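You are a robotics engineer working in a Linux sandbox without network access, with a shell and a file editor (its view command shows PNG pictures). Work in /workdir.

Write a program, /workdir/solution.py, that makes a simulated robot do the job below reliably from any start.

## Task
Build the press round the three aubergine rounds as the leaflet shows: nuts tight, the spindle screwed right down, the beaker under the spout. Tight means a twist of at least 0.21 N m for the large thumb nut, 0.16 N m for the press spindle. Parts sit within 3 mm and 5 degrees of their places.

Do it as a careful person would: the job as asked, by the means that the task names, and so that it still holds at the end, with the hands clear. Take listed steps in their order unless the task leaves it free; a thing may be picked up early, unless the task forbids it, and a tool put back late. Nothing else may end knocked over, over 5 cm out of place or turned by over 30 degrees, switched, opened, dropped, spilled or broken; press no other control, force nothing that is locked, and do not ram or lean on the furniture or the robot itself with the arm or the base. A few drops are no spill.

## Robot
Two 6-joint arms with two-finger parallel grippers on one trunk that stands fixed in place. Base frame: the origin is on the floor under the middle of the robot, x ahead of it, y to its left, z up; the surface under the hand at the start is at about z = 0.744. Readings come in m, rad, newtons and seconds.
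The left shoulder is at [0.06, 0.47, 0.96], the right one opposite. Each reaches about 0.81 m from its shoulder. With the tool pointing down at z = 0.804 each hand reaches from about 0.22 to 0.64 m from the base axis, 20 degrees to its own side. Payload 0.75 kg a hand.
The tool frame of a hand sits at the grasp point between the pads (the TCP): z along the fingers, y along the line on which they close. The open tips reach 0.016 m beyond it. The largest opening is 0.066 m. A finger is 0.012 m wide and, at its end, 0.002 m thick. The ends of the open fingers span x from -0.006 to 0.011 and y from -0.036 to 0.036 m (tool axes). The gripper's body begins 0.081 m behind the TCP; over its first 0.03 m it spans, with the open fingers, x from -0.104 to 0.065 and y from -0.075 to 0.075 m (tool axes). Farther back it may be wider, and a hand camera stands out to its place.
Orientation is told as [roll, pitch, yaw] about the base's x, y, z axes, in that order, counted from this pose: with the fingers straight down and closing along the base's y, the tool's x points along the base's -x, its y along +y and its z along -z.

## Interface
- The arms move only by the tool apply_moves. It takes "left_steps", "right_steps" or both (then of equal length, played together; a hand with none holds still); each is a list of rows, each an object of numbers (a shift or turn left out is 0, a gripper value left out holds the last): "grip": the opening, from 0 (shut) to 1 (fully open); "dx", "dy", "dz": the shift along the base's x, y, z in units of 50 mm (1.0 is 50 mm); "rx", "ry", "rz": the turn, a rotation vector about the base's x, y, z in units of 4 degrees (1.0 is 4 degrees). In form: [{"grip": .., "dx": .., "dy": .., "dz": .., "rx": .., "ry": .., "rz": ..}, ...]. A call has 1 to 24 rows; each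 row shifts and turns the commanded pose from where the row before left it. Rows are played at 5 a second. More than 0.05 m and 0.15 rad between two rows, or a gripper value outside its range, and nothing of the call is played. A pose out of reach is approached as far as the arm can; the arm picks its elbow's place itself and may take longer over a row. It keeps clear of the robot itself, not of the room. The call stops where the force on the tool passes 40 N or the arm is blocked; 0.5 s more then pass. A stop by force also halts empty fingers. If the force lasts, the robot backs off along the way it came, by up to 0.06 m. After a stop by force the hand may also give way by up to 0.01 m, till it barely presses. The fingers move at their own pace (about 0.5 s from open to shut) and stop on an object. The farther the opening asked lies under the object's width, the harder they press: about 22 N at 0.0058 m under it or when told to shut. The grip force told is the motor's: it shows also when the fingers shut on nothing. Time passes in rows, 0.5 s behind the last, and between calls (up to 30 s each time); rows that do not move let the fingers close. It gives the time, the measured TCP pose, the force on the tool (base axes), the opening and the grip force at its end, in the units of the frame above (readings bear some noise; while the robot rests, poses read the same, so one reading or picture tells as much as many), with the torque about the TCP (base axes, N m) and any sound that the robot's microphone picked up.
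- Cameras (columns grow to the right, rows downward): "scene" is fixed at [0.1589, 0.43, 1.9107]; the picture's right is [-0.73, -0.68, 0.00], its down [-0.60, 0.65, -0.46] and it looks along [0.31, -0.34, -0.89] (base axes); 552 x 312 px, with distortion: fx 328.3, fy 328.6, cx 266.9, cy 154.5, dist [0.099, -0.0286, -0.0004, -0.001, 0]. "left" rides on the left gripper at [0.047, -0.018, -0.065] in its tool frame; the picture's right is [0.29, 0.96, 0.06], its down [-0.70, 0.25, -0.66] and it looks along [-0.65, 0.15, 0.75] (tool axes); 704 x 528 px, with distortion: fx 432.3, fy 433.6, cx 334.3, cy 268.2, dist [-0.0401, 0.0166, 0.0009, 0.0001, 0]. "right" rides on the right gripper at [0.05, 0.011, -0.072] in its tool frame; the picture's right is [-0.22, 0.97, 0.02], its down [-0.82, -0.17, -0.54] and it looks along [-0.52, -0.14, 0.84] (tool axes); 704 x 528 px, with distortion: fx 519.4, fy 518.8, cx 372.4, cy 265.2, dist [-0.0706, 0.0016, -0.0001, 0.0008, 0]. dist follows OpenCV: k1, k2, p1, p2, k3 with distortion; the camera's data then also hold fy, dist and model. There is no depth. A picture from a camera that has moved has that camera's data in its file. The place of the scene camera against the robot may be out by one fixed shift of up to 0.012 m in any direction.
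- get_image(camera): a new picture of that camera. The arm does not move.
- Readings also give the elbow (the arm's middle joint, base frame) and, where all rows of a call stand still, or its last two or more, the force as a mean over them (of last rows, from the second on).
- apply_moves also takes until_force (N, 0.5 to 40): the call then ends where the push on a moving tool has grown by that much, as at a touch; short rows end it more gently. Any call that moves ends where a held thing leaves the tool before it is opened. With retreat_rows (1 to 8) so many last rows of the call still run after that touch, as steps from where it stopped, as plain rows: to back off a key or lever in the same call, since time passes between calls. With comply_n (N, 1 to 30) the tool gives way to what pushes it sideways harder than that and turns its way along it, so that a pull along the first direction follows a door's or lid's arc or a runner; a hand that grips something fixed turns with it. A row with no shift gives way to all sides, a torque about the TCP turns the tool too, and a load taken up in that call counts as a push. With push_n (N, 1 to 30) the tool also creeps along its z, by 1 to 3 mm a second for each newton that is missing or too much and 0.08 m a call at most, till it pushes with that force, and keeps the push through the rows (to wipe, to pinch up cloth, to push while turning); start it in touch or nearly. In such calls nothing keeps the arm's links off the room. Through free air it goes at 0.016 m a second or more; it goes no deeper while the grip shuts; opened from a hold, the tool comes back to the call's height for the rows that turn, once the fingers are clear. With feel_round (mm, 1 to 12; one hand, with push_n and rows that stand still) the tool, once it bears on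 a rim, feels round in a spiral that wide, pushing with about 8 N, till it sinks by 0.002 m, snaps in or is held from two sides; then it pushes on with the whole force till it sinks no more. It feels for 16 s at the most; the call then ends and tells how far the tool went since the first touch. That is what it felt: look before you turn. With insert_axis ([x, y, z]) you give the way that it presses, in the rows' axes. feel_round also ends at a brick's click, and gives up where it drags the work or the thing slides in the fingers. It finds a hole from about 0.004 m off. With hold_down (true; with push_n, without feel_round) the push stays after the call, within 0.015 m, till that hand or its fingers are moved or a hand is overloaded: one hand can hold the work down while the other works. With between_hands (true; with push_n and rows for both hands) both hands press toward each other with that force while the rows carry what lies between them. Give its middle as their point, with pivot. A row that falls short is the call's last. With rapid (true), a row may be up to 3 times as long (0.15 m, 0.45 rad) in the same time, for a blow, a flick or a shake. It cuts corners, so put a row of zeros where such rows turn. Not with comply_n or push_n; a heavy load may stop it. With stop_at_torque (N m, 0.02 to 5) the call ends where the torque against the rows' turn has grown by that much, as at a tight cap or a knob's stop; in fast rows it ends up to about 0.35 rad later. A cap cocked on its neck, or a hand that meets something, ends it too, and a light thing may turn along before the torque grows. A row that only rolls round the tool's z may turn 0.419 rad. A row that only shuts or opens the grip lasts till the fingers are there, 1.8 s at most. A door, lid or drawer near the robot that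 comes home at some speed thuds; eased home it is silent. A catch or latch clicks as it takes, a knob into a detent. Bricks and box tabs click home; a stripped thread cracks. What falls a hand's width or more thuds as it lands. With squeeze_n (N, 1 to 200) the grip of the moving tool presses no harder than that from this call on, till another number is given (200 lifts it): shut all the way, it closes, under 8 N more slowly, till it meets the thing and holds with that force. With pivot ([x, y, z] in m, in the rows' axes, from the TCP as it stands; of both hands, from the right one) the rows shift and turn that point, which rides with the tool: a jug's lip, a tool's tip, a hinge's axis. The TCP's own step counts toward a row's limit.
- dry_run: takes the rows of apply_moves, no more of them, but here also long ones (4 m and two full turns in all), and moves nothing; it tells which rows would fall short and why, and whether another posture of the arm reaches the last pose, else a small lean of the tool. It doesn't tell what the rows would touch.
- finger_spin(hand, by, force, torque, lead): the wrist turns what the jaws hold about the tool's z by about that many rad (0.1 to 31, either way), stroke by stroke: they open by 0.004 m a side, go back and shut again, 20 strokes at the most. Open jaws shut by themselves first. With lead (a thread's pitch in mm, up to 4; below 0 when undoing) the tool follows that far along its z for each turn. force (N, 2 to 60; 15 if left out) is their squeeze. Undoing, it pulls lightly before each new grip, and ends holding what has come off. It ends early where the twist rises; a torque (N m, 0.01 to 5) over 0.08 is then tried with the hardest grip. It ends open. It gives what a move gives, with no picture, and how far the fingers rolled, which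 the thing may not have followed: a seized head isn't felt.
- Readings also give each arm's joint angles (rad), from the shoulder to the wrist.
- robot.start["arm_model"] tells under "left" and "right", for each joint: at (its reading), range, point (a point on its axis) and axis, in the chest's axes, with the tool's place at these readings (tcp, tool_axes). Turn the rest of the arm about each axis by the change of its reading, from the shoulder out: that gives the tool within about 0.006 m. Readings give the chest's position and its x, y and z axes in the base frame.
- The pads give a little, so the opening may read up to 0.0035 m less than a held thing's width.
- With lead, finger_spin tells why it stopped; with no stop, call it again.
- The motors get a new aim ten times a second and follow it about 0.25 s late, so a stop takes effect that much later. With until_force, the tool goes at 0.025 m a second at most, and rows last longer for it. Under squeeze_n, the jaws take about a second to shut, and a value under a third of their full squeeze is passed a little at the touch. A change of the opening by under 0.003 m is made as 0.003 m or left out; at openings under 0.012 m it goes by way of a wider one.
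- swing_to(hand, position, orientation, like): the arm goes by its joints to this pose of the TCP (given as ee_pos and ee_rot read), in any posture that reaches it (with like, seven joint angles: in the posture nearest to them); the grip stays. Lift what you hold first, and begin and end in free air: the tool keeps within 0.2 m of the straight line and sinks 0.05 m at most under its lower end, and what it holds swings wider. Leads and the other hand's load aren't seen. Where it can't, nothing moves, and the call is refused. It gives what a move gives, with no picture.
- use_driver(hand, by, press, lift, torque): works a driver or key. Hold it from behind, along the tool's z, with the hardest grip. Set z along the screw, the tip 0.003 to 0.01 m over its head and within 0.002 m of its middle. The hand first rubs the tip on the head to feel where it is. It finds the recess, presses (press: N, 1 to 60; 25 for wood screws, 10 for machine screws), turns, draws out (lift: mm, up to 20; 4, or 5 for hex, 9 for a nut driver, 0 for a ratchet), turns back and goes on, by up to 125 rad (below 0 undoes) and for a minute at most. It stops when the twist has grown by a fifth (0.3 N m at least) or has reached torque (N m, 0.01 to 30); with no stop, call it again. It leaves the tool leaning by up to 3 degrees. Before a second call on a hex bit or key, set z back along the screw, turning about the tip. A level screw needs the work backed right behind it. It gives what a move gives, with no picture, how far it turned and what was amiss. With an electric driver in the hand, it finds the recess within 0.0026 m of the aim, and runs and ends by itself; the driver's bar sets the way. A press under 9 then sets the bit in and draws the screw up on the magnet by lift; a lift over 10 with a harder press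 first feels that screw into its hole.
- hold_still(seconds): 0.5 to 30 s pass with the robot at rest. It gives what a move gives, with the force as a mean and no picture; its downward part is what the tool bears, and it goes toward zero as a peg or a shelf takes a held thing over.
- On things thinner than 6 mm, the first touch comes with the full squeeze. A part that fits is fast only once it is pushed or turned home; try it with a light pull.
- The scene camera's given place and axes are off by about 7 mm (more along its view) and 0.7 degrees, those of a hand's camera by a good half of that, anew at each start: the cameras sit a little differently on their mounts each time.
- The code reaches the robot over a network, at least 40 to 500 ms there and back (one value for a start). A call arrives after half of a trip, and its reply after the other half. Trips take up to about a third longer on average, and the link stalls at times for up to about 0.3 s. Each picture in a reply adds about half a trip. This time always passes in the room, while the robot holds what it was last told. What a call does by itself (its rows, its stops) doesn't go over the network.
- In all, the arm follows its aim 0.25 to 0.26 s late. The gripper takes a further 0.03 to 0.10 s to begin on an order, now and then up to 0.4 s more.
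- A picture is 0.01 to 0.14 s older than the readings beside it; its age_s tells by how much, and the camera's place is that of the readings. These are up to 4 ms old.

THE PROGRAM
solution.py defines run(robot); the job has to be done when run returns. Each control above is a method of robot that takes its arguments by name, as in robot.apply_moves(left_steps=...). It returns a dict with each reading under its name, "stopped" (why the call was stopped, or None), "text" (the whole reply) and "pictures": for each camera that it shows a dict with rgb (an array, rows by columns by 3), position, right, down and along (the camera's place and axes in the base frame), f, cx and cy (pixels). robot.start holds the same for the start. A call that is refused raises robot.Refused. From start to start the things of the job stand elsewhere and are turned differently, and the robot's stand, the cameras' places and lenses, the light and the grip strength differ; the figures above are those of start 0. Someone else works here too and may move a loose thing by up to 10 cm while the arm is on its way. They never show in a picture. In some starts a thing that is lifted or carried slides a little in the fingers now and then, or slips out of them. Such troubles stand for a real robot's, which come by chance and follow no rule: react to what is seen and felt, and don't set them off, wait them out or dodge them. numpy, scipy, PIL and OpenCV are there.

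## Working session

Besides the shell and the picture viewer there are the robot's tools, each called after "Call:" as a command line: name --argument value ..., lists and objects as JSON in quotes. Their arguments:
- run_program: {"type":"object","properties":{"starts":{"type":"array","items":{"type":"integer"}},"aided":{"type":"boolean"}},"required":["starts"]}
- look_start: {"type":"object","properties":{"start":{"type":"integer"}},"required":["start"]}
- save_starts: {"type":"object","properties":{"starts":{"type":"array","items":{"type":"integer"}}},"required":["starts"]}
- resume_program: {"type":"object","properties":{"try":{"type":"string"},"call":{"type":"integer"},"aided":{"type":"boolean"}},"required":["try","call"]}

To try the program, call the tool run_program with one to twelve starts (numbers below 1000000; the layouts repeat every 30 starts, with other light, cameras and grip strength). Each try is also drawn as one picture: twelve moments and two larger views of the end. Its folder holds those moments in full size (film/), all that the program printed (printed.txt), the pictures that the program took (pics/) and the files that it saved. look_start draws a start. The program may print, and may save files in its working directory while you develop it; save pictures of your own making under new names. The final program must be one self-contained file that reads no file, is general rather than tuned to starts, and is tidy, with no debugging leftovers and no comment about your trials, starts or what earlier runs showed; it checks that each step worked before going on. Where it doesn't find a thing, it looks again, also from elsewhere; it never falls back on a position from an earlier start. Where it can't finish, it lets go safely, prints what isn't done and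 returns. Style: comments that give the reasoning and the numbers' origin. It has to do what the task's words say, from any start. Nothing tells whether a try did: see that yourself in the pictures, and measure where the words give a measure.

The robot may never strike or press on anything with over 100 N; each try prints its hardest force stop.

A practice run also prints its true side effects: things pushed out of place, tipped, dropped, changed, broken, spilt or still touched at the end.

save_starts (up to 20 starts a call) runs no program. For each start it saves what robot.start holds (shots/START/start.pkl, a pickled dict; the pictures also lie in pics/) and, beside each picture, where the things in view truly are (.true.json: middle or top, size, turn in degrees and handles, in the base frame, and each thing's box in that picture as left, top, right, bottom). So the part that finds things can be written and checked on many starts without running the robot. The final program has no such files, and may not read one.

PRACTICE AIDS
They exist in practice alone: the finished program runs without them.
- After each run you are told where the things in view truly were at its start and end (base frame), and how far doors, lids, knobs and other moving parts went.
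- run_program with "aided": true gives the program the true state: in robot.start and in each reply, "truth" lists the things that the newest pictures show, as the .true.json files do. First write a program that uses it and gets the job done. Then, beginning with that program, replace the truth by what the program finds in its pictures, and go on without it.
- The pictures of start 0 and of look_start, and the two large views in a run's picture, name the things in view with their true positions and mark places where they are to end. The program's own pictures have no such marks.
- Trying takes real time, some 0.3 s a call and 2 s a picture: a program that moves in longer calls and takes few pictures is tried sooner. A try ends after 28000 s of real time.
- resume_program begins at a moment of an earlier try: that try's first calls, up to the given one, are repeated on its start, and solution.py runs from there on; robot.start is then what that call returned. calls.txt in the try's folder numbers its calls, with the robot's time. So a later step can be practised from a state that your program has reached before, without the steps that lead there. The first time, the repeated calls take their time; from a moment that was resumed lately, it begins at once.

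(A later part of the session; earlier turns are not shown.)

```bash
cd /workdir && cat src/80_handling.py
```

```text
# ---------------------------------------------------------------- taking and placing

BEFORE_POST = shift(z=-0.06)


def way_out(T):
    """The steepest direction in which the fingers slide off what lies between them."""
    return unit(UP - T[2, 1] * T[:3, 1])


class Handler(Bench):
    def go(self, arm, T, step=0.012, **how):
        if not arm.go(T, step, **how):
            raise Mishap(f"the {arm.side} arm was stopped")

    def hover(self, arm, T, within=1.8 * MM):
        for _ in range(4):
            miss = gap(arm.T, T)
            if norm(miss[:3]) + 0.05 * norm(miss[3:]) < within:
                break
            self.go(arm, T)
        if norm(gap(arm.T, T)[:3]) > 10 * MM:
            raise Mishap(f"something holds the {arm.side} arm up")

    def follow_part(self, pictures, part, spread):
        """Fit a part's pose. It has mostly stirred very little, but now and then a lot. Tells whether it shows."""
        others, before, fits = self.around(part.middle), part.T, []
        for wider, tries in ((1, 1500), (3, 4000), (8, 8000)):
            part.T = before
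            fits.append((match(pictures, part, part.unsure(wider * spread), others, tries) - 0.03 * np.log(wider), part.T))
            if fits[-1][0] > 0.55:
                break
        score, part.T = max(fits, key=lambda fit: fit[0])
        note("followed", part.kind.name, [fit[0] for fit in fits], gap(part.T, before) * 1000, show=(pictures, [part, self.press], others))
        if score < 0.27:
            part.T = before
        return score >= 0.27

    def locate(self, arm, part, then):
        """Look at a loose part from close by, on the way to the tool pose `then`."""
        self.park(arm.other)
        size, rocks = part.kind.radius, part.kind.rocks / 3
        pictures = self.inspect(arm, part.sample(), [0.19 + 0.6 * size, 0.13 + 0.8 * size], 62 * DEG, part, then)
        spread = doubt((2, 2, 0.7), (rocks, rocks, 3), lever=part.T[:3, 3] - part.middle)
        # Someone may have moved it between the two pictures.
        if not (self.follow_part(pictures, part, spread) and self.still_there(pictures[-1], part)):
            raise Lost(part)
        self.settle(part)

    def still_there(self, picture, part):
        seen, others = Body(part.shape, part.T), [body for body in self.around(part.middle) if body is not part]
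        search([picture], seen, doubt(1, 0.5), others, 400)
        score, count = agreement([picture], seen, others)
        note("glance", score, count)
        return count < 15 or score > 0.15

    def spots(self, part, heights, rests):
        """Poses on the free table before the board in which the part could be set down, to be taken anew."""
        kind, spots = part.kind, []
        for (x, y), rest in itertools.product(((0.27, 0.1), (0.27, -0.1), (0.3, 0.27), (0.3, -0.27)), rests):
            yaws = np.arange(0, max(kind.period(rest) - 0.01, 0.01), np.pi / 4)
            spots += [shift(x, y, self.table) @ turn(UP, yaw) @ rest for yaw in yaws]
        spots = np.array(spots)
        return spots[heights.clearance(shift(z=13 * MM) @ spots, kind.points) >= 12]

    def plan(self, part, place, *without):
        kind, heights = part.kind, self.heights(part, *without)
        goal, rise = self.press.T @ place @ shift(z=kind.drop), kind.clear - place[2, 3] - kind.drop
        return first_leg(self.rig.arms, part, goal, rise, heights, self.spots(part, heights, kind.steady))

    def pick(self, part, leg):
        arm, grasp = leg.arm, leg.grasp
        if leg.cost > HOPELESS:
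            raise Mishap(f"no hand can take the {part.kind.name} to its place")
        self.park(arm.other)
        part.missed.append(leg.pose)
        above = shift(*25 * MM * way_out(leg.pose)) @ leg.pose
        arm.grip(leg.opening)
        self.move(arm, above)
        self.hover(arm, above, 2.5 * MM)
        note("plan", part.kind.name, arm.side, leg.cost, grasp.width * 1000, grasp.tool[:3, 2], leg.pose[:3, 2], leg.spot is not None)
        if not self.still_there(arm.look(), part):
            raise Lost(part)
        self.go(arm, leg.pose, 0.007, touching=True)
        for true_enough in (1.6, 2.4, 3):
            if norm(gap(arm.T, leg.pose)[:3]) > true_enough * MM:
                arm.learn_lag(0.1)
                self.go(arm, leg.pose, touching=True)
        note("at grasp", gap(arm.T, leg.pose) * 1000)
        arm.grip(0, part.kind.squeeze)
        note("gripped", arm.opening * 1000, grasp.width * 1000, gap(arm.T, leg.pose) * 1000)
        # Taken at a slant, the part may or may not have tipped into the grip.
        tipped = leg.pose @ inv(grasp.tool)
        slant = min((gap(T, tipped) for T in part.T @ part.kind.likes), key=norm)
        arm.held, arm.hold = part, inv(leg.pose) @ nudged(tipped, slant / 2)
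        self.go(arm, shift(z=25 * MM) @ leg.pose, 0.008)
        if abs(arm.opening - grasp.width) > 4.5 * MM:
            raise Mishap(f"the {part.kind.name} does not lie right in the fingers")
        part.missed.clear()

    def measure(self, arm, at_press=True):
        """See how the held part sits, with the other hand's camera from two sides and with its own."""
        part = arm.held
        points = part.sample()
        # The picture has to show what lies just under the part, too.
        points = np.r_[points, points[np.argsort(points[:, 2])[:4]] - 3 * MM * UP]
        pictures = self.inspect(arm.other, points, [0.16 + part.kind.radius] * 2, 35 * DEG, part) + [arm.look()]
        if at_press and not self.register(pictures):
            self.find_press(arm.other, (2, 8, 40))
        spread = doubt((1.3, 0.9, 1.3), (1, 2, 1), arm.T, part.T[:3, 3] - put(arm.T, PAD))
        if not self.follow_part(pictures, part, spread):
            raise Mishap(f"the {part.kind.name} is not seen in the fingers")
        arm.hold = inv(arm.T) @ part.T

    def best_turn(self, arm, goal, rise):
        """Of the poses that are as good as the goal, the one that the hand can best bring the part to."""
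        goals = goal @ arm.held.kind.likes
        opening = min(round(arm.opening / MM) + 5, 66)
        cost = strain(arm, goals @ inv(arm.hold), opening, self.heights(arm.held), rise)
        return cost.min(), arm.held.kind.likes[cost.argmin()]

    def release(self, arm, spare=3.5 * MM):
        arm.grip(arm.opening + 2 * spare)
        part, arm.held = arm.held, None
        arm.go(shift(*25 * MM * way_out(arm.T)) @ arm.T, 0.008)
        return part

    def set_down(self, arm, spot):
        goal = spot @ self.best_turn(arm, spot, 0.025)[1]
        self.move(arm, shift(z=0.03) @ goal @ inv(arm.hold))
        self.measure(arm, at_press=False)
        self.park(arm.other)
        self.go(arm, shift(z=6 * MM) @ goal @ inv(arm.hold))
        self.go(arm, shift(z=-0.7 * MM) @ goal @ inv(arm.hold), 0.003, touching=True)
        self.release(arm, 6 * MM)

    def insert(self, arm, place):
        kind = arm.held.kind
        clear = kind.clear - place[2, 3]
        low = kind.entry - place[2, 3] + 4 * MM if kind.entry else 3.3 * MM

        def tool(height, aside=0.0):
            return self.press.T @ place @ shift(aside, 0, height) @ like @ inv(arm.hold)

        # If it turns out to have slid far in the fingers, the way down is planned and measured anew.
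        for _ in range(3):
            cost, like = self.best_turn(arm, self.press.T @ place @ shift(z=kind.drop), clear - kind.drop)
            note("turn", cost)
            if cost > HOPELESS:
                raise Mishap(f"the {kind.name} sits badly in the fingers")
            self.move(arm, tool(clear, kind.aside))
            self.measure(arm)
            if abs(gap(arm.T, tool(clear, kind.aside)) / np.repeat([8 * MM, 6 * DEG], 3)).max() < 1:
                break
        self.hover(arm, tool(clear, kind.aside))
        self.go(arm, tool(low, kind.aside), 0.016)
        if kind.entry:
            self.peck(arm, lambda height: tool(low - 4 * MM + height), measured=clear - low < 0.012)
        # A part that nothing guides is set down anew till the hand has landed true.
        for true_enough in (0.9, 1, 1.1, 1.3, 1.5):
            if not kind.drop:
                self.hover(arm, tool(3.3 * MM), 1.3 * MM)
            self.go(arm, tool(kind.drop - 0.5 * MM), 0.01, touching=True)
            note("placed", gap(arm.T, tool(kind.drop)) * 1000)
            if kind.drop or norm(gap(arm.T, tool(0))[:2]) < true_enough * MM:
                break
        return self.release(arm)

    def peck(self, arm, tool, measured):
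        """Dab the part down till it goes into its fit. tool gives the pose that holds it so high above the mouth.

        Each dab lands a little off at random; where it was held up, the fit can't be, and the next goes
        where it is now likeliest. Dabs turn the part in the fingers, so it is measured anew after a few.
        """
        grid = np.moveaxis(np.mgrid[-4:4.1:0.2, -4:4.1:0.2], 0, -1) * MM
        belief = (1 + (norm(grid) / MM) ** 2) ** -2
        for attempt in range(5):
            if attempt or not measured:
                self.hover(arm, tool(4 * MM), 2.5 * MM)
                self.measure(arm)
            self.hover(arm, tool(4 * MM), 2.5 * MM)
            mouth, drift = tool(0), np.zeros(2)
            for _ in range(4):
                chance = cv2.GaussianBlur(belief, (0, 0), 3)
                aim = grid[np.unravel_index(chance.argmax(), chance.shape)]
                poses = [shift(*aim - drift, z * MM) @ mouth for z in (4, 4, 2, 0.5, -1, -3, -5, -5)]
                if not arm.follow(list(arm.joints(np.array(poses))), touching=True):
                    raise Mishap(f"the {arm.side} arm was stopped")
                landed = put(arm.T @ arm.hold, np.zeros(3)) - put(mouth @ arm.hold, np.zeros(3))
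                note("peck", aim * 1000, landed * 1000, self.rig.reply[arm.side + "_contact_force"])
                if landed[2] < -3 * MM:
                    return
                belief *= 1 - 0.85 * np.exp(-(norm(grid - landed[:2]) / (0.6 * MM)) ** 2)
                drift += 0.35 * np.clip(landed[:2] - aim, -2 * MM, 2 * MM)
        raise Mishap(f"the {arm.held.kind.name} does not go in")

    def screw(self, part):
        """Turn a part down its thread, stroke by stroke. Tells whether it came tight."""
        kind, seat = part.kind, self.press.T @ part.place
        cost, arm, poses = best_stroke(self.rig.arms, kind, seat, self.heights(part))
        if cost > HOPELESS:
            raise Mishap(f"no hand can turn the {kind.name}")
        advance, width = kind.pitch * (len(poses) - 1) / 48, kind.pinches[0][2] * kind.shape.mm
        heights = np.maximum(np.arange(max(part.T[2, 3] - seat[2, 3], 0), -1.5 * kind.pitch, -advance), 0)
        note("strokes", arm.side, cost, len(poses), poses[0, :3, 2], heights[0] * 1000)
        self.park(arm.other)
        arm.grip(width + 10 * MM)
        self.move(arm, shift(z=heights[0] + 0.02) @ poses[0])
        for height in heights:
            self.hover(arm, shift(z=height + 0.5 * MM) @ poses[0], 2.2 * MM)
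            part.T = shift(z=height) @ seat
            note("stroke", height * 1000)
            path = arm.joints(shift(z=max(height - advance - 0.5 * MM, -0.3 * MM)) @ poses[1:])
            try:
                if self.stroke(arm, kind, width, path, near_seat=height - advance < kind.pitch / 2):
                    return True
            finally:
                arm.grip(width + 10 * MM)
            arm.follow(eased(arm.q, arm.joints(shift(z=height + 0.5 * MM) @ poses[-2::-1])))
        return False

    def stroke(self, arm, kind, width, path, near_seat):
        """Grip a part and turn it along the path. Tells whether it came tight.

        The fingers serve as a torque limiter. Only when the part stands fast can its corners prise them apart,
        which takes the squeeze times the length of a flat, and friction on top: over 0.25 N m for both threads.
        Near the seat they are read every 15 degrees; past a corner they would walk off and rock the press.
        """
        arm.grip(0, kind.squeeze)
        flats = WIDEST
        for piece in np.split(path, len(path) // 2 if near_seat else 1):
            flats = min(flats, arm.opening)
            if flats < width - 5 * MM or not arm.follow([*piece, piece[-1]], touching=True):
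                raise Mishap(f"the {kind.name} does not turn in the fingers")
            note("turned", gap(arm.T, arm.true_pose(piece[-1])) * 1000, self.rig.reply[arm.side + "_torque"][2], arm.opening * 1000, self.rig.reply[arm.side + "_grip_force"])
            if near_seat and arm.opening > flats + 0.7 * MM:
                return True
        return False

    def handhold(self, arm, goal, opening):
        """The best grip low on the arm's own post for sliding the press, and the step to make."""
        mm = self.press.shape.mm
        toward, lean, height = (grid.ravel() for grid in np.meshgrid(
            np.arange(-40, 111, 10) * DEG, np.arange(20, 76, 5) * DEG, (82, 90, 98, 110)))
        posts = np.outer(height, UP * mm) + arm.sign * POST_Y * mm * EY
        step = put(goal, posts[0]) - put(self.press.T, posts[0])
        poses = frames(leaned(-arm.sign * toward, lean), put(self.press.T, posts))
        heights = Heights([body for body in self.bodies if body not in self.built], self.table)
        built = cKDTree(np.concatenate([put(body.T, skin(body.shape.corners, 7 * MM)) for body in self.built]))
        on_the_way = [shift(*share * step) @ poses for share in np.linspace(0, 1, 9)]
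        ends = [T @ nudged(np.eye(4), share * gap(BEFORE_POST, np.eye(4))) for T in on_the_way[::8] for share in (0, 0.5, 1)]
        cost = np.max([strain(arm, T, opening - 20, heights, 0) for T in on_the_way]
                      + [strain(arm, T, opening, heights, 0) for T in ends], 0)
        # From the side, a finger gets behind the post. The higher the grip, the sooner the press tips.
        cost += np.cos(toward) + 0.03 * (height - height.min())
        for T in (poses, self.press.T @ inv(goal) @ on_the_way[-1]):
            apart = built.query(put(T, hand_points(opening)[1]), distance_upper_bound=0.02)[0].min(1)
            cost += np.interp(apart / MM, (3, 4, 11), (HOPELESS, 15, 0))
        if cost.min() > HOPELESS:
            raise Mishap(f"the {arm.side} hand finds no hold on the press")
        return poses[cost.argmin()], step

    def slide_press(self, goal):
        """Slide the press on its board with a hand on each post, or on the sleeve round it."""
        opening = 44 if len(self.built) > 4 else 36
        posts = np.multiply([(0, POST_Y, 0), (0, -POST_Y, 0)], self.press.shape.mm)
        for near_enough in (8, 8, 12, 18, 25):
            if norm(put(goal, posts) - put(self.press.T, posts)).max() < near_enough * MM:
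                return
            holds = {arm: self.handhold(arm, goal, opening) for arm in self.rig.arms}
            self.park(self.rig.right)
            for arm, (pose, _) in holds.items():
                arm.grip(opening * MM)
                self.move(arm, pose @ BEFORE_POST)
                self.hover(arm, pose @ BEFORE_POST, 3 * MM)
                self.go(arm, pose, touching=True)
                note("handhold", arm.side, pose[:3, 2], leeway(arm.joints(pose)), gap(arm.T, pose) * 1000)
            for arm in holds:
                arm.grip(0)
            starts, steps = np.array([arm.T for arm in holds]), np.array([step for _, step in holds.values()])
            done = 0 * steps
            # The soft arms trail their load: ask for that much more, and then take the strain off.
            for more, pace in ((1, 0.006), (2, 1), (0, 1)):
                aims = starts.copy()
                aims[:, :3, 3] += done + more * (steps - done)
                count = int(norm(steps).max() / pace) + 2
                through = self.rig.play({arm: list(arm.joints(np.linspace(frame(T[:3, :3], arm.T[:3, 3]), T, count)[1:]))
                                         for arm, T in zip(holds, aims)}, touching=True)
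                done = (np.array([arm.T for arm in holds]) - starts)[:, :3, 3] * [1, 1, 0]
                note("slid", done.ravel() * 1000, steps.ravel() * 1000, [(self.rig.reply[arm.side + "_contact_force"], arm.opening) for arm in holds])
                if not through or norm(steps - done).max() > 0.025:
                    steps = done
            before, after = put(self.press.T, posts), put(self.press.T, posts) + done
            turned = heading(after[0] - after[1]) - heading(before[0] - before[1])
            self.set_press(nudged(self.press.T, np.r_[done.mean(0), turned * UP]))
            for arm in holds:
                arm.grip((opening + 6) * MM)
            self.rig.play({arm: arm.line(arm.T @ BEFORE_POST, 0.015) for arm in holds})
            self.park(arm.other)
            # The board may have slid along.
            pictures = self.find_press(arm, (8, 40))
            match(pictures, self.board, doubt((5, 1.5, 0.05), (0.01, 0.01, 0.15)), self.bodies[1:], 3000)
        raise Mishap("the press does not slide")
```

```bash
cd /workdir && cat src/90_job.py src/62_kinds.py dev/h.py dev/r1.py
```

```text
# ---------------------------------------------------------------- the job

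# Where the press may be built: mm ahead and to the left of its place, and degrees turned. Its middle stays
# 45 mm behind the board's edge, and its foot clear of the racks.
WORK_PLACES = ((-90, 0, 0), (-92, 15, 10), (-95, 20, 19))


class Builder(Handler):
    def __init__(self, rig):
        super().__init__(rig)
        self.steps = [("find the base", self.survey), ("find the parts", self.take_stock), ("build the press", self.plan_steps)]

    def plan_steps(self):
        """The press stands at the edge of reach, so it is drawn nearer, built, and slid back to where it stood."""
        nearer, orders = self.work_place()
        self.steps += [("draw the press nearer", self.slide_press, nearer), ("check the board", self.check_board, self.board.T)]
        for kind in self.kinds:
            for count, place in enumerate(orders[kind], 1):
                stack = [other for other in orders[kind][:count] if norm((other - place)[:2, 3]) < MM]
                self.steps.append((f"fit {kind.name}", self.fit, kind, stack))
                if kind.pitch:
                    self.steps.append((f"tighten {kind.name}", self.tighten, kind, place))
        self.steps.insert(-1, ("slide the press back", self.slide_press, self.press.T))

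    def work_place(self):
        """Where the hands can best reach into the press, and the order of each kind's places there."""
        options = []
        for x, y, yaw in WORK_PLACES:
            press = self.board.T @ shift(*np.multiply((x, y), self.board.shape.mm)) @ turn(UP, yaw * DEG)
            bodies, orders, total = [self.board, Body(self.press.shape, press)], {}, 0.15 * yaw
            for kind in self.kinds:
                orders[kind], costs = easiest_order(self.rig.arms, kind, press, bodies)
                bodies += [Body(kind.shape, press @ place) for place in kind.places]
                total += sum(costs)
            options.append((total, press, orders))
        note("work places", [option[0] for option in options])
        return min(options, key=lambda option: option[0])[1:]

    def check_board(self, before):
        """If the board has slid along with the press, what lies on it has to be found anew."""
        note("board moved", gap(self.board.T, before) * 1000)
        if norm(gap(self.board.T, before)[:3]) > 2.5 * MM:
            self.park(self.rig.right)
            self.take_stock()
        else:
            self.board.T = before

    def part_at(self, place):
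        return next((part for part in self.parts if part.place is place), None)

    def examine(self, first, parts):
        """Look how parts sit in the press; if that arm's camera doesn't find them, with the other's."""
        top = parts[-1]
        for arm in (first, first.other):
            self.park(arm.other)
            pictures = self.inspect(arm, top.sample(), [0.17 + top.kind.radius] * 2, 40 * DEG, top)
            self.register(pictures)
            unseen = [part for part in parts if not self.follow_part(
                pictures, part, doubt((1, 1, 2.5), 0.8, lever=part.T[:3, 3] - part.middle))]
            if not unseen:
                return
        raise Lost(unseen[-1])

    def sits(self, part, play=0.0):
        """Whether a part is in its place, or at most so much above it."""
        kind, goal = part.kind, self.press.T @ part.place
        above = np.clip((part.middle - put(goal, kind.middle))[2], 0, play)
        off, askew = kind.misfit(part.T, shift(z=above) @ goal)
        note("checked", off * 1000, askew / DEG, put(inv(goal), part.T[:3, 3]) * 1000)
        # Where no fit vouches for the task's 3 mm, twice the pictures' error of 0.4 mm is kept in hand.
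        return off < (3 if kind.drop else 2.2) * MM and askew < 4.5 * DEG

    def put_aside(self, arm):
        """Set the held part on the table: in a way that it will stay in if possible, else just as it hangs."""
        part = arm.held
        self.park(arm.other)
        for rests in (part.kind.steady, [shift(z=2 * MM) @ part.kind.lying(DOWN @ arm.hold[:3, :3])]):
            spots = self.spots(part, self.heights(part), rests)
            costs = [self.best_turn(arm, spot, 0.025)[0] for spot in spots]
            if min(costs, default=99) < HOPELESS:
                return self.set_down(arm, spots[np.argmin(costs)])
        raise Mishap(f"there is no room to put the {part.kind.name} down")

    def lifting(self, part):
        """The best way to take a part, wherever it is to go."""
        return first_leg(self.rig.arms, part, None, 0, self.heights(part), ())

    def clear_away(self, part):
        leg = self.lifting(part)
        self.locate(leg.arm, part, leg.pose)
        leg = self.lifting(part)
        self.pick(part, leg)
        self.put_aside(leg.arm)

    def fetch(self, kind, place):
        """Get a part of this kind into a hand that can fit it."""
        loose = [part for part in self.parts if part.kind is kind and part.place is None]
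        if not loose:
            self.hunt(kind, put(self.board.T, [0.12, 0.35 if kind.side == "left" else -0.3, 0]))
            loose = self.parts[-1:]
        # One that lies amiss in the press is in the way of any other, and whatever lies on it is in its way.
        strays = [part for part in loose if norm((part.middle - self.press.T[:3, 3])[:2]) < 0.1]
        strays.sort(key=lambda part: part.middle[2])
        while len(strays) > 1:
            self.clear_away(strays.pop())
        legs = {part: self.plan(part, place) for part in strays or loose}
        part = min(legs, key=lambda part: legs[part].cost)
        leg = legs[part]
        # A loose neighbour is put aside if that is less trouble than reaching past it.
        for other in self.around(part.middle, 0.1)[2:]:
            if leg.cost > 2 * REGRIP and other is not part and other.place is None:
                freed = self.plan(part, place, other)
                note("freed of", other.kind.name, leg.cost, freed.cost, self.lifting(other).cost)
                if freed.cost + REGRIP + self.lifting(other).cost / 2 < leg.cost:
                    self.clear_away(other)
                    leg = freed
        for _ in range(4):
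            self.locate(leg.arm, part, leg.pose)
            leg = self.plan(part, place)
            self.pick(part, leg)
            if leg.spot is None:
                return leg.arm
            self.set_down(leg.arm, leg.spot)
            leg = self.plan(part, place)
        raise Mishap(f"the {kind.name} does not come into a good grip")

    def fit(self, kind, stack):
        """Have a part sit in each place of a stack. A screwed one only has to stand on its thread."""
        arm = self.rig.left
        for place in stack:
            if not self.part_at(place):
                arm = self.fetch(kind, place)
                part = self.insert(arm, place)
                # Threads take hold some five turns from home.
                part.place, part.T = place, self.press.T @ place @ shift(z=5.5 * kind.pitch)
        parts = [self.part_at(place) for place in stack]
        self.examine(arm.other, parts)
        amiss = list(itertools.dropwhile(lambda part: self.sits(part, kind.drop if kind.pitch else 0), parts))
        for part in amiss:
            part.place = None
        if amiss:
            raise Mishap(f"the {kind.name} does not sit in its place")

    def tighten(self, kind, place):
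        if not self.part_at(place):
            self.fit(kind, [place])
        part = self.part_at(place)
        tight = self.screw(part)
        self.examine(self.nearer_arm(part.middle).other, [part])
        if not (tight and self.sits(part)):
            raise Mishap(f"the {kind.name} is not tight")

    def recover(self, lost=None):
        """Get the hands empty and clear, and find what has gone astray."""
        if lost in self.parts:
            self.parts.remove(lost)
        for arm in self.rig.arms:
            if arm.held:
                self.put_aside(arm)
        for arm in self.rig.arms:
            self.park(arm)
        if lost:
            self.hunt(lost.kind, lost.middle)

    def persist(self, step, *arguments):
        trouble = None
        for _ in range(5):
            try:
                if trouble:
                    self.recover(getattr(trouble, "part", None))
                return step(*arguments)
            except Mishap as mishap:
                note("MISHAP", mishap, [l.split()[-1] for l in traceback.format_exc().split("\n") if l.startswith("  File")])
                trouble = mishap
        raise trouble

    def build(self):
        try:
            while self.steps:
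                self.persist(*self.steps[0][1:])
                del self.steps[0]
                checkpoint(self)
        except Mishap as mishap:
            print(f"Stopped: {mishap}. Not done:", ", ".join(step[0] for step in self.steps))
        try:
            self.persist(self.recover)
        except Mishap as mishap:
            print(f"The hands could not be cleared: {mishap}")


def run(robot):
    Builder(Rig(robot)).build()
# ---------------------------------------------------------------- the parts and the leaflet's steps

PAD = np.array([3.7, 0, 11.8]) * MM     # where the fingers bear, in the tool frame: 4 mm behind their ends
ROUND = 24                              # a round part is tried at so many turns


class Grasp:
    def __init__(self, tool, width, cost):
        self.tool, self.width, self.cost = tool, width, cost

    def opening(self, spare):
        """An opening in whole mm that leaves so many mm on each side."""
        return min(round(self.width / MM + 2 * spare), 66)


class Kind:
    """A kind of part. Its origin is the middle of its underside as it sits in the press.

    spins, flips: it looks the same after one so-manyth of a turn about z, and upside down.
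    tilts: degrees about x and y by which it may also lie on the table.
    pinches: for each a point, the line of closing, the width there, and how much it is to be shunned.
    places: x, y, z and turn in the press. It comes in at the height `clear`, goes down `aside` off its place,
    meets a close fit at the height `entry`, and may be let go `drop` above its place.
    """

    def __init__(self, name, shape, side, spins, flips, tilts, pinches, places, clear,
                 entry=None, aside=0, drop=0, squeeze=FULL_SQUEEZE, pitch=0, black=None, usual=1, rocks=0.5, steady=(0,)):
        self.name, self.shape, self.side, self.spins, self.pinches = name, shape, side, spins, pinches
        self.squeeze, self.pitch, self.usual, self.rocks = squeeze, pitch * shape.mm, usual, rocks
        self.points = skin(shape.corners, 7 * MM)
        corners = np.concatenate(shape.corners)
        self.middle = UP * corners[:, 2].max() / 2
        self.radius = norm(corners - self.middle).max()
        ways_up = [np.eye(4), shift(*2 * self.middle) @ turn(EX, np.pi)][:1 + flips]
        self.likes = np.array([turn(UP, 2 * np.pi * k / spins) @ up for up in ways_up for k in range(spins)])
        self.rests = [self.lying(rot(np.multiply((*tilt, 0), DEG))) for tilt in [(0, 0), *tilts]]
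        self.steady = [self.rests[k] for k in steady]
        self.places = [shift(*np.multiply(place[:3], shape.mm)) @ turn(UP, place[3] * DEG) for place in places]
        self.clear, self.aside, self.drop = clear * shape.mm, aside * shape.mm, drop * shape.mm
        self.entry = entry and entry * shape.mm
        self.black = black and UP * black * shape.mm

    def lying(self, R):
        """Its pose on the ground when turned that way, with its middle over the origin."""
        T = frame(R) @ shift(*-self.middle)
        return shift(z=-put(T, np.concatenate(self.shape.corners))[:, 2].min()) @ T

    def period(self, rest):
        """After what turn about the vertical it looks the same, lying that way."""
        if abs(rest[2, 2]) > 0.99:
            return 2 * np.pi / self.spins if self.spins < 8 else 0
        return np.pi if len(self.likes) > self.spins else 2 * np.pi

    @cached_property
    def grasps(self):
        """Each pinch from every angle, with the camera to either side, that keeps the hand off the part."""
        grasps, widest = [], 105 if len(self.likes) > self.spins else 172.5
        for point, axis, width, cost in self.pinches:
            ahead = -UP if axis[2] == 0 else EX
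            for angle, side in itertools.product(np.arange(-widest, widest + 1, 7.5) * DEG, (1, -1)):
                y, z = side * axis, rot(axis * angle) @ ahead
                R = np.c_[np.cross(y, z), y, z]
                grasp = Grasp(frame(R, np.multiply(point, self.shape.mm) - R @ PAD), width * self.shape.mm, cost)
                if not self.shape.holds(put(grasp.tool, np.concatenate(hand_points(grasp.opening(3))[:2]))).any():
                    grasps.append(grasp)
        return grasps

    @cached_property
    def too_low(self):
        """Which grasps would put the hand into the table, whichever steady way the part lies on it."""
        lying = np.concatenate([rest @ self.likes for rest in self.steady])
        return np.array([put(lying @ grasp.tool, hand_points(grasp.opening(5))[1])[..., 2].min(1).max() < 5 * MM
                         for grasp in self.grasps])

    def misfit(self, T, goal):
        """By how many m and rad the part at T misses the goal."""
        turns = inv(goal) @ T @ self.likes
        cosine = turns[:, 2, 2] if self.spins >= 8 else (np.trace(turns, axis1=1, axis2=2) - 2) / 2
        return norm(put(T, self.middle) - put(goal, self.middle)), np.arccos(min(cosine.max(), 1))


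def leaflet(scale):
    """The kinds of part in the leaflet's order."""
    def posts(z):
        return [(0, POST_Y, z, 0), (0, -POST_Y, z, 0)]

    def outward(degrees):
        return rot(UP * degrees * DEG)[:, 0]

    sleeve_top, stack_top, stave_top, bar_top = BLOCK_TOP + 50, FLOOR + 3 * 18, SLOT_BOTTOM + 100, POST_TOP + 16
    on_side = [(90, 0)]
    return [
        # Aubergine dents from 7 N on. It is held high up, or the fingertips would drag the round below.
        Kind("aubergine round", Shape(scale).cylinder(28.7, 0, 18, bevel=1.5, top=0.3).circle(27.5, 18),
             "right", ROUND, True, on_side, [((0, 0, 12), EY, 58, 0), ((0, 0, 9), UP, 18, 3)],
             [(0, 0, FLOOR + 18 * k, 0) for k in range(3)], clear=stack_top, squeeze=4),
        Kind("sleeve", Shape(scale, 1.5).cylinder(12.7, 0, 50).circle(8.8, 50).circle(8.8, 0, face=-1),
             "right", ROUND, True, on_side, [((0, 0, 37), EY, 26, 0), ((0, 0, 25), EY, 26, 1), ((0, 0, 25), UP, 50, 2)],
             posts(BLOCK_TOP), clear=STUD_TOP + 10, entry=POST_TOP, drop=4, usual=2),
        Kind("hoop", hoop_shape(scale), "right", 2, True, [(0, 10), (0, -10), (6, 0), (-6, 0)],
             [(56.7 * outward(a) + z * UP, outward(a), 4, z / 4 - 1) for a in range(-60, 61, 15) for z in (6, 8.5)]
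             + [((0, 72, 8), EX, 30, 4)],
             [(0, 0, sleeve_top, 0)], clear=STUD_TOP + 18, entry=POST_TOP, drop=4, rocks=4),
        Kind("stave", Shape(scale, 2).box((-5.9, 5.9), (-12.8, 12.8), (0, 100), bevel=0.7),
             "left", 2, True, [(90, 0), (0, 90)],
             [((0, 0, 88), EX, 12, 0), ((0, 0, 90), EY, 26, 0.3), ((0, 0, 62), EX, 12, 2), ((0, 0, 62), EY, 26, 2)],
             [(*46 * outward(a)[:2], SLOT_BOTTOM, a) for a in (45, 0, 90, 135, -45, 180, -90, -135)],
             clear=stave_top + 13, entry=FLOOR, aside=-3, drop=6, steady=(0, 2)),
        Kind("pressing plate", plate_shape(scale),
             "right", ROUND, False, [(130, 0), (180, 0)], [((0, 0, 31), EY, 23, 0), ((-27, 0, 6), UP, 11, 2)],
             [(0, 0, stack_top, 0)], clear=stave_top + 13, entry=stave_top),
        Kind("crossbar", crossbar_shape(scale), "left", 2, True, [(0, 28), (0, -28), (0, 90)],
             [((0, y, 8.5), EX, 32, y / 9) for y in (0, 12, 25, 45)] + [((0, 0, 8), UP, 16, 2)],
             [(0, 0, POST_TOP, 0)], clear=STUD_TOP + 18, entry=STUD_TOP, drop=2, usual=3, rocks=5),
        Kind("thumb nut", nut_shape(scale), "left", ROUND, False, [(90, 0), (180, 0), (22, 0), (45, 0), (67, 0)],
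             [((0, 0, 10), EY, 30.5, 0), ((0, 0, 7.4), UP, 14.8, 2), ((3, 0, 12.5), EY, 30.5, 2),
              ((4.5, 0, 14.5), EY, 30.5, 5)],
             posts(bar_top), clear=STUD_TOP + 10, entry=STUD_TOP, drop=10, pitch=1.25, squeeze=22, usual=6, rocks=7, steady=(0, 1, 2)),
        Kind("spindle", spindle_shape(scale), "left", 8, False, [(91, 0), (76, 0), (62, 0), (106, 0), (180, 0)],
             [((0, 0, 65), EY, 40.4, 0), ((0, 0, 49), EY, 12, 2), ((0, 0, 24), EY, 11, 4)]
             + [(3 * outward(a) + z * UP, outward(a + 90), 11, 7.5 - z / 10) for a in (-15, 0, 15) for z in (13, 25)],
             [(0, 0, bar_top - 35.7, 0)], clear=STUD_TOP + 5, entry=bar_top, drop=20, pitch=1.75, squeeze=14, black=66, usual=5, rocks=7, steady=(2,)),
        Kind("beaker", beaker_shape(scale),
             "right", ROUND, False, [(90, 0), (180, 0)], [((0, 0, 25), EY, 44, 0)],
             [(-90.5, 0, 5.4, 0)], clear=25, aside=-18, squeeze=10),
    ]


class Part(Body):
    def __init__(self, kind, T):
        super().__init__(kind.shape, T)
        self.kind = kind
        self.place = None       # in the press, once it is fitted
        self.missed = []        # tool poses from which taking it has failed

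    @property
    def middle(self):
        return put(self.T, self.kind.middle)

    def unsure(self, spread):
        """The doubt, widened by a turn of its flats if it has any."""
        return either(spread, doubt(0, (0, 0, 9), self.T)) if self.kind.pitch else spread

    def sample(self):
        """A dozen points spread over the part."""
        return put(self.T, np.random.default_rng(0).permutation(self.kind.points)[:12])
# ---- dev harness
import pickle,time,traceback,os
LOG=open('log.txt','w'); CALLS=[0]; T0=time.time(); SHOWN=[0]
np.set_printoptions(precision=2,suppress=True,linewidth=250)
def _f(a):
    if isinstance(a,(float,np.floating)): return f'{a:.3f}'
    if isinstance(a,list) and a and isinstance(a[0],(float,np.floating)): return str(np.array(a))
    return str(a)
def note(*a,show=None):
    tag=''
    if show:
        pics,bodies,others=show; ims=[]
        for p in pics:
            im=(255*(p.rgb[...,::-1]/255.)**.8).astype(np.uint8).copy()
            for b in bodies:
                o=Outline(p,b,[*bodies,*others])
                if not len(o.pixels): continue
                off,w=p.nearest_edges(o.pixels,o.normals,3)
                for u,of,ww in zip(o.pixels,off,w): cv2.circle(im,tuple(np.round(u*8).astype(int)),5,(0,255,0) if ww>0 and abs(of)<1 else (255,100,0),-1,cv2.LINE_AA,3)
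            ims.append(im[::-1,::-1])
        tag=f'v{CALLS[0]:04d}.jpg'; cv2.imwrite(tag,np.hstack(ims),[1,88])
    print(f'{CALLS[0]} {time.time()-T0:.0f}s',*map(_f,a),tag,file=LOG,flush=True)
TRACE=open('trace.txt','w')
def trace(arm,path,touching,through):
    r=arm.rig.reply
    print(CALLS[0],f"{r['clock']:.0f}",arm.side[0],len(path),'T' if touching else 'F',int(through),gap(arm.T,arm.true_pose(path[-1]))*1000,'dq',(arm.q-path[-1])*1000,'way',arm.way.astype(int),'q',arm.q,'F',r[arm.side+'_contact_force'],r[arm.side+'_torque'],f'{arm.opening*1000:.1f}',file=TRACE,flush=True)
class Counted:
    def __init__(s,r): s.r=r; s.start=r.start; s.Refused=r.Refused
    def __getattr__(s,k):
        if k.startswith('__'): raise AttributeError(k)
        def f(**a):
            out=getattr(s.r,k)(**a); CALLS[0]+=1
            if out.get('stopped'): note('STOP',out['stopped'])
            t=out.get('text','')
            for l in t.split('\n'):
                if 'sound' in l.lower() or 'heard' in l.lower(): note('SOUND',l[:200])
            if out.get('truth'):
                for t in out['truth']: print(CALLS[0],t,file=TR,flush=True)
            return out
        return f
    def __reduce__(s): return (int,(0,))
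TR=open('truth.txt','w')
class _P(pickle.Pickler):
    def persistent_id(s,o):
        if isinstance(o,type) and globals().get(o.__name__) is o and o.__module__==Body.__module__: return o.__name__
class _U(pickle.Unpickler):
    def persistent_load(s,k): return globals()[k]
def save(b,name):
    _P(open(f'cp_{name}.pkl','wb')).dump((CALLS[0],b)); note('CHECKPOINT',name)
def checkpoint(b): save(b,'survey' if b.steps and b.steps[0][0]=='build the press' else f'{len(b.steps):02d}'); note('NEXT',b.steps[:1] and b.steps[0][0])
def load(robot,f):
    CALLS[0],b=_U(open(f,'rb')).load(); b.rig.robot=Counted(robot); s=b.board.shape.mm/MM
    new={k.name:k for k in leaflet(s)}; b.kinds=list(new.values()); b.press.shape=base_shape(s); b.board.shape=board_shape(s)
    if any(k in f for k in ('019_','020_')):
        for o in (b.press,b.board): o.T=shift(z=-1.9*s*MM)@o.T
        for p in b.parts:
            if p.place is not None: p.place=shift(z=1.9*s*MM)@p.place
            elif p not in (b.rig.left.held,b.rig.right.held): p.T=shift(z=-1.2*MM)@p.T
        if hasattr(b,'pl'): b.pl=shift(z=1.9*s*MM)@b.pl
    for p in b.parts: p.kind=new[p.kind.name]; p.shape=p.kind.shape; p.missed=[]
    b.steps=[tuple(new[a.name] if isinstance(a,Kind) else a for a in st) for st in b.steps]
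    return b
def run(robot):
    b=Builder(Rig(Counted(robot)))
    try: b.build()
    except Exception as e: note(traceback.format_exc()); print(repr(e))
    save(b,'end')
```

```bash
cd /workdir && cat src/70_bench.py
```

```text
# ---------------------------------------------------------------- knowing what is where

BOARD_HEIGHT = 0.755        # a first guess; the pictures give the true one
PARKED = np.array([0.27, 0.55, 1.08])


def lattice(x, y, z):
    """Points all over a level rectangle."""
    return np.array([(a, b, z) for a in np.linspace(*x, 10) for b in np.linspace(*y, 10)])


class Bench:
    """The robot's picture of the table, and the looking that keeps it true."""

    def __init__(self, rig):
        self.rig = rig
        self.parts = []
        self.press = Body(base_shape(0.96), shift(0.55, 0, BOARD_HEIGHT))
        self.board = Body(Shape(), self.press.T)
        self.beam = Body(Shape().block((0, 170), (-800, 800), (0, 840)), np.eye(4))
        self.unknown = [Body(Shape().block((350, 950), (-700, 800), (0, 1000)), np.eye(4))]

    @property
    def table(self):
        return self.board.T[2, 3] - BOARD * self.board.shape.mm

    @property
    def bodies(self):
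        return [self.board, self.press, *self.parts]

    @property
    def built(self):
        return [self.press, *[part for part in self.parts if part.place is not None]]

    def around(self, point, reach=0.2):
        return [self.board, self.press, *[part for part in self.parts if norm(part.middle - point) < reach]]

    def heights(self, *without):
        return Heights([body for body in (*self.bodies, self.beam, *self.unknown) if body not in without], self.table)

    def room_for(self, arm):
        return Room(arm, self.heights(arm.held))

    def move(self, arm, T, room=None):
        goal = arm.joints(T)
        path = leeway(goal) > -0.05 and (room or self.room_for(arm)).route(goal)
        if not path:
            raise Mishap(f"the {arm.side} arm has no way to get there")
        if not arm.follow(path):
            raise Mishap(f"the {arm.side} arm was stopped on its way")

    def park(self, arm):
        home = frame(DOWN, PARKED * [1, arm.sign, 1])
        if norm(gap(home, arm.T)[:3]) > 0.03:
            self.move(arm, home)

    def ready_to_look(self, arm):
        """Open the fingers, which would fill the picture. Returns the arm's room."""
        if arm.opening < WIDEST - 2 * MM:
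            if self.heights().clearance(arm.T[None], np.concatenate(hand_points(66)))[0] < 6:
                self.park(arm)
            arm.grip(WIDEST)
        return self.room_for(arm)

    def inspect(self, arm, points, distances, slope, without=None, then=None):
        """Pictures that show the points from about these distances, and from different sides.

        slope is how steeply they should look down; the last one is taken near the tool pose `then`.
        """
        target, room = points.mean(0), self.ready_to_look(arm)
        poses, eyes = room.viewpoints([target], min(distances))
        unseen = ~arm.view.shows((points - poses[:, None, :3, 3]) @ poses[:, :3, :3])
        for body in (*self.around(target), arm.other.body()):
            if body is not without:
                there = inv(body.T)
                unseen |= np.array([body.shape.hides(put(there, eyes), point, -MM) for point in put(there, points)]).T
        q, ways = arm.joints(poses), unit(target - eyes)
        cost = 4 * unseen.mean(1) + 2 * (np.arcsin(-ways[:, 2]) - slope) ** 2 + 0.1 * q[:, 3] ** 2
        pictures = []
        for distance in distances:
            travel = abs(q - arm.q).max(1)
            if then is not None:
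                travel = travel * (len(pictures) == 0) + 2 * abs(q - arm.joints(then)).max(1)
            best = (cost + 8 * abs(norm(target - eyes) - distance) + 0.35 * travel + 0.2 * (travel > 0.01)).argmin()
            if abs(q[best] - arm.q).max() > 0.01:
                self.move(arm, poses[best], room)
            pictures.append(arm.look())
            cost += 2.5 * np.exp(-(angle_between(ways, ways[best]) / 0.7) ** 2)
        return pictures

    def scan(self, arm, points, count):
        """So many pictures that between them show each point often, from steeply above and close by."""
        room = self.ready_to_look(arm)
        poses, eyes = room.viewpoints(points, 0.26)
        sights = eyes[:, None] - points
        worth = arm.view.shows((points - poses[:, None, :3, 3]) @ poses[:, :3, :3]) * unit(sights)[..., 2] ** 3
        worth *= np.minimum(0.3 / norm(sights), 1)
        wanted, chosen, pictures = np.ones(len(points)), [], []
        for _ in range(count):
            chosen.append((worth @ wanted).argmax())
            wanted *= 1 - 0.65 * worth[chosen[-1]]
            worth[norm(eyes - eyes[chosen[-1]]) < 0.07] *= 0.2
        while chosen:
            chosen.sort(key=lambda k: -abs(arm.joints(poses[k]) - arm.q).max())
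            self.move(arm, poses[chosen.pop()], room)
            pictures.append(arm.look())
        return pictures

    def set_press(self, T):
        for part in self.built[1:]:
            part.T = T @ inv(self.press.T) @ part.T
        self.press.T = T

    def register(self, pictures, slides=(1, 4)):
        """Fit the pictures to the press, which may have slid by so many mm on its board. Tells whether it shows."""
        others = self.around(self.press.T[:3, 3] + 0.1 * UP, 0.3)[2:]
        for slide in slides:
            seen, spread = Body(self.press.shape, self.press.T), doubt((slide, slide, 0.05), (0.01, 0.01, 0.4 * slide))
            search(pictures, seen, spread + doubt(0.7, 0.05), others, 1500 + 400 * slide)
            priors = {seen: (self.press.T, spread), **{picture: (picture.T, doubt(0.7, 0.15)) for picture in pictures}}
            refine(pictures, [seen], priors, others)
            note("press", gap(seen.T, self.press.T) * 1000, [agreement([p], seen, others)[0] for p in pictures], *[gap(p.T, priors[p][0]) * 1000 for p in pictures])
            if agreement(pictures, seen, others)[0] > 0.3:
                self.set_press(seen.T)
                return True
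            for picture in pictures:
                picture.T = priors[picture][0]
        return False

    def find_press(self, arm, slides):
        points = put(self.press.T, np.array([(*p, z) for p in ngon(6, 68) for z in (12, 74)]) * self.press.shape.mm)
        pictures = self.inspect(arm, points, [0.25, 0.25], 55 * DEG)
        if not self.register(pictures, slides):
            raise Mishap("the press is not to be seen")
        return pictures

    def view_press(self, arm):
        """Pictures of the press in postures that differ enough to tell the arm's faults apart."""
        ahead, pictures = heading(self.press.T[:3, 3] - arm.shoulder), []
        room = self.room_for(arm)
        for toward, back, height, lean, roll in (
                (ahead, 0.22, 1.08, 0, 0), (ahead, 0.17, 0.97, 15, 0), (0, 0.17, 0.97, 15, 0),
                (ahead / 2, 0.2, 0.93, 30, 0), (-1.2 * arm.sign, 0.2, 1.0, 20, 0),
                (ahead, 0.13, 1.08, 25, 70), (ahead, 0.16, 1.08, 25, -50)):
            T = frame(leaned(toward, lean * DEG, roll * arm.sign * DEG), self.press.T[:3, 3] * [1, 1, 0] + height * UP)
            T = shift(*-back * about(2, toward)[:, 0]) @ T
            while arm.joints(T)[2] < LOWEST[2] + 0.17:
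                T = shift(*-5 * MM * about(2, ahead)[:, 0]) @ T
            self.move(arm, arm.true_pose(np.clip(arm.joints(T), LOWEST, HIGHEST)), room)
            pictures.append(arm.look())
        self.park(arm)
        arm.find_mount(pictures)
        return pictures

    def calibrate(self, tray):
        """Learn the arms' faults and the kit's scale from the press, whose tray should be at that point."""
        self.press.T = self.board.T = shift(*tray[:2], BOARD_HEIGHT)
        # Till they are found, the parts, the press and the leaflet get a wide berth.
        berth = Shape().block((-190, 300), (-600, 600), (0, 118)).block((-40, 40), (-125, 125), (0, 245))
        self.unknown = [Body(berth.block((190, 400), (-280, 280), (0, 330)), self.press.T)]
        pictures = [picture for arm in self.rig.arms for picture in self.view_press(arm)]
        scale = 0.96
        for spread in (doubt(17, (2, 2, 4)), doubt(4, 1), doubt(2, 0.7)):
            sightings, scores = [], []
            for picture in pictures:
                picture.arm.place_camera(picture)
                seen = Body(self.press.shape, self.press.T)
                search([picture], seen, spread, tries=10000)
                search([picture], seen, 0.3 * spread)
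                information = refine([picture], [seen], {seen: (self.press.T, doubt(30, 5))})
                sightings.append((picture, inv(picture.T) @ seen.T, information))
                scores.append(agreement([picture], seen)[0])
            scale *= fit_faults(self.rig.arms, self.press, sightings)
            self.press.shape = base_shape(scale)
            note("calibrated", scale, np.array(scores), self.press.T[:3, 3])
        self.board, self.kinds = Body(board_shape(scale), self.press.T), leaflet(scale)
        return np.median(scores) > 0.4

    def overview(self, arm):
        """A picture of the table's middle from a safe height."""
        arm.faults = np.zeros(18)
        self.move(arm, frame(leaned(-0.6 * arm.sign, 0), (0.33, 0.2 * arm.sign, 1.1)))
        picture = arm.look()
        self.park(arm)
        return picture

    def survey(self):
        arms = self.rig.arms
        self.rig.play({arm: arm.line(frame(DOWN, [*arm.T[:2, 3], PARKED[2]]), 0.03) for arm in arms}, touching=True)
        for arm in sorted(arms, key=lambda arm: -arm.sign * arm.T[1, 3]):
            self.park(arm)
        # An arm may hide the press from the scene camera; then the hands look for it.
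        for pictures in ([self.rig.scene()], map(self.overview, arms)):
            trays = [tray for picture in pictures for tray in red_ring(picture, BOARD_HEIGHT + 0.065)]
            if trays and self.calibrate(np.mean(trays, 0)):
                break
        else:
            raise Mishap("the press's base is not to be seen")

    def take_stock(self):
        """Find all loose parts."""
        self.parts = self.built[1:]
        self.unknown = [Body(Shape().block((-190, 230), (-600, 600), (0, 108)), self.board.T)]
        for arm in self.rig.arms:
            # Each arm takes its half of the board and the table round it; the tall parts stand in front.
            points = np.r_[lattice((-160, 270), (90, 540), 5), lattice((-140, 20), (140, 410), 100)]
            points = put(self.board.T, points * [1, arm.sign, 1] * self.board.shape.mm)
            pictures = self.scan(arm, points, 12)
            self.park(arm)
            match(pictures[::2], self.board, doubt((2, 2, 0.05), (0.01, 0.01, 0.4)), [self.press])
            plan = Plan(pictures, points, [self.board, self.press])
            note("board", gap(self.board.T, self.press.T) * 1000)
            for kind in sorted(self.kinds, key=lambda kind: -kind.radius):
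                if kind.side == arm.side:
                    self.discover(plan, kind)
        for kind in self.kinds:
            if self.missing(kind):
                self.hunt(kind)
        self.unknown = []

    def nearer_arm(self, point):
        return min(self.rig.arms, key=lambda arm: norm(point - arm.shoulder))

    def hunt(self, kind, near=None):
        """Look for a missing part, patch by patch, beginning where it was last known to be."""
        if near is None:
            near = put(self.board.T, [0.1, 0.3 if kind.side == "left" else -0.3, 0])
        across = [(x, y) for x in (0.3, 0.5, 0.7) for y in self.board.T[1, 3] + np.arange(-0.5, 0.51, 0.2)]
        for x, y in [near[:2], *sorted(np.array(across), key=lambda centre: norm(centre - near[:2]))]:
            points = lattice((x - 0.12, x + 0.12), (y - 0.12, y + 0.12), self.board.T[2, 3])
            points[::2] += 2 * kind.middle
            arm = self.nearer_arm(points.mean(0))
            self.park(arm.other)
            plan = Plan(self.scan(arm, points, 5), points, [self.board, self.press])
            self.discover(plan, kind)
            self.discover(plan, kind, self.press.T[2, 3] + np.multiply((10.4, 16, FLOOR), self.press.shape.mm))
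            note("hunted", x, y, self.missing(kind), show=(plan.pictures, [p for p in self.parts if p.kind is kind], []))
            if not self.missing(kind):
                return
        raise Mishap(f"a {kind.name} is not to be found")

    def missing(self, kind):
        return len(kind.places) - sum(part.kind is kind for part in self.parts)

    def settle(self, part):
        """Stand the part on what is just under it: pictures from above tell its height least well."""
        heights = self.heights(part)
        points = put(part.T, np.concatenate(part.shape.corners))
        gaps = points[:, 2] - heights.map[heights.cells(points)]
        gaps = gaps[abs(gaps) < 5 * MM]
        if len(gaps):
            part.T = shift(z=-gaps.min() - 0.5 * MM) @ part.T

    def drafts(self, plan, kind, rests, count, ledges=()):
        """The likeliest parts of a kind in the plan, on the ledges or else on the table or the board, best first."""
        grounds = ledges if len(ledges) else np.linspace(self.table, self.board.T[2, 3], 3)
        drawn = ((score, Part(kind, T)) for score, T in plan.guesses(kind, rests, grounds))
        found = []
        for score, part in itertools.islice((pair for pair in drawn if not self.overlaps(pair[1], 10 * MM)), count):
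            pictures = [picture for picture in plan.pictures if picture.shows(put(part.T, kind.points)).mean() > 0.3]
            pictures = sorted(pictures, key=lambda picture: norm(picture.eye - part.middle))[:6]
            spread = doubt((2, 2, 3), (kind.rocks, kind.rocks, 8), lever=part.T[:3, 3] - part.middle)
            found.append((score + match(pictures, part, part.unsure(spread), self.around(part.middle), 800), part))
        note(kind.name, np.sort([score for score, _ in found])[::-1])
        return sorted(found, key=lambda pair: -pair[0])

    def discover(self, plan, kind, ledges=()):
        """Add the missing parts of a kind that the plan shows, lying in a usual way or else in any."""
        for rests in (kind.rests[:kind.usual], kind.rests[kind.usual:]):
            if rests and self.missing(kind):
                for score, part in self.drafts(plan, kind, rests, (len(rests) + 1) * (self.missing(kind) + 2), ledges):
                    # True parts score 0.6 to 1.5, chance likenesses mostly under 0.5.
                    if score > 0.58 and self.missing(kind) and not self.overlaps(part, 4 * MM):
                        self.parts.append(part)
                        self.settle(part)

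    def overlaps(self, part, lift):
        """Whether the part, even if it were so much higher, would lie within other things."""
        core = part.middle + 0.9 * (put(part.T, part.kind.points) - part.middle)
        inside = [body.shape.holds(put(inv(body.T), core + lift * UP)) for body in self.around(part.middle)]
        return np.any(inside, 0).mean() > 0.12
```

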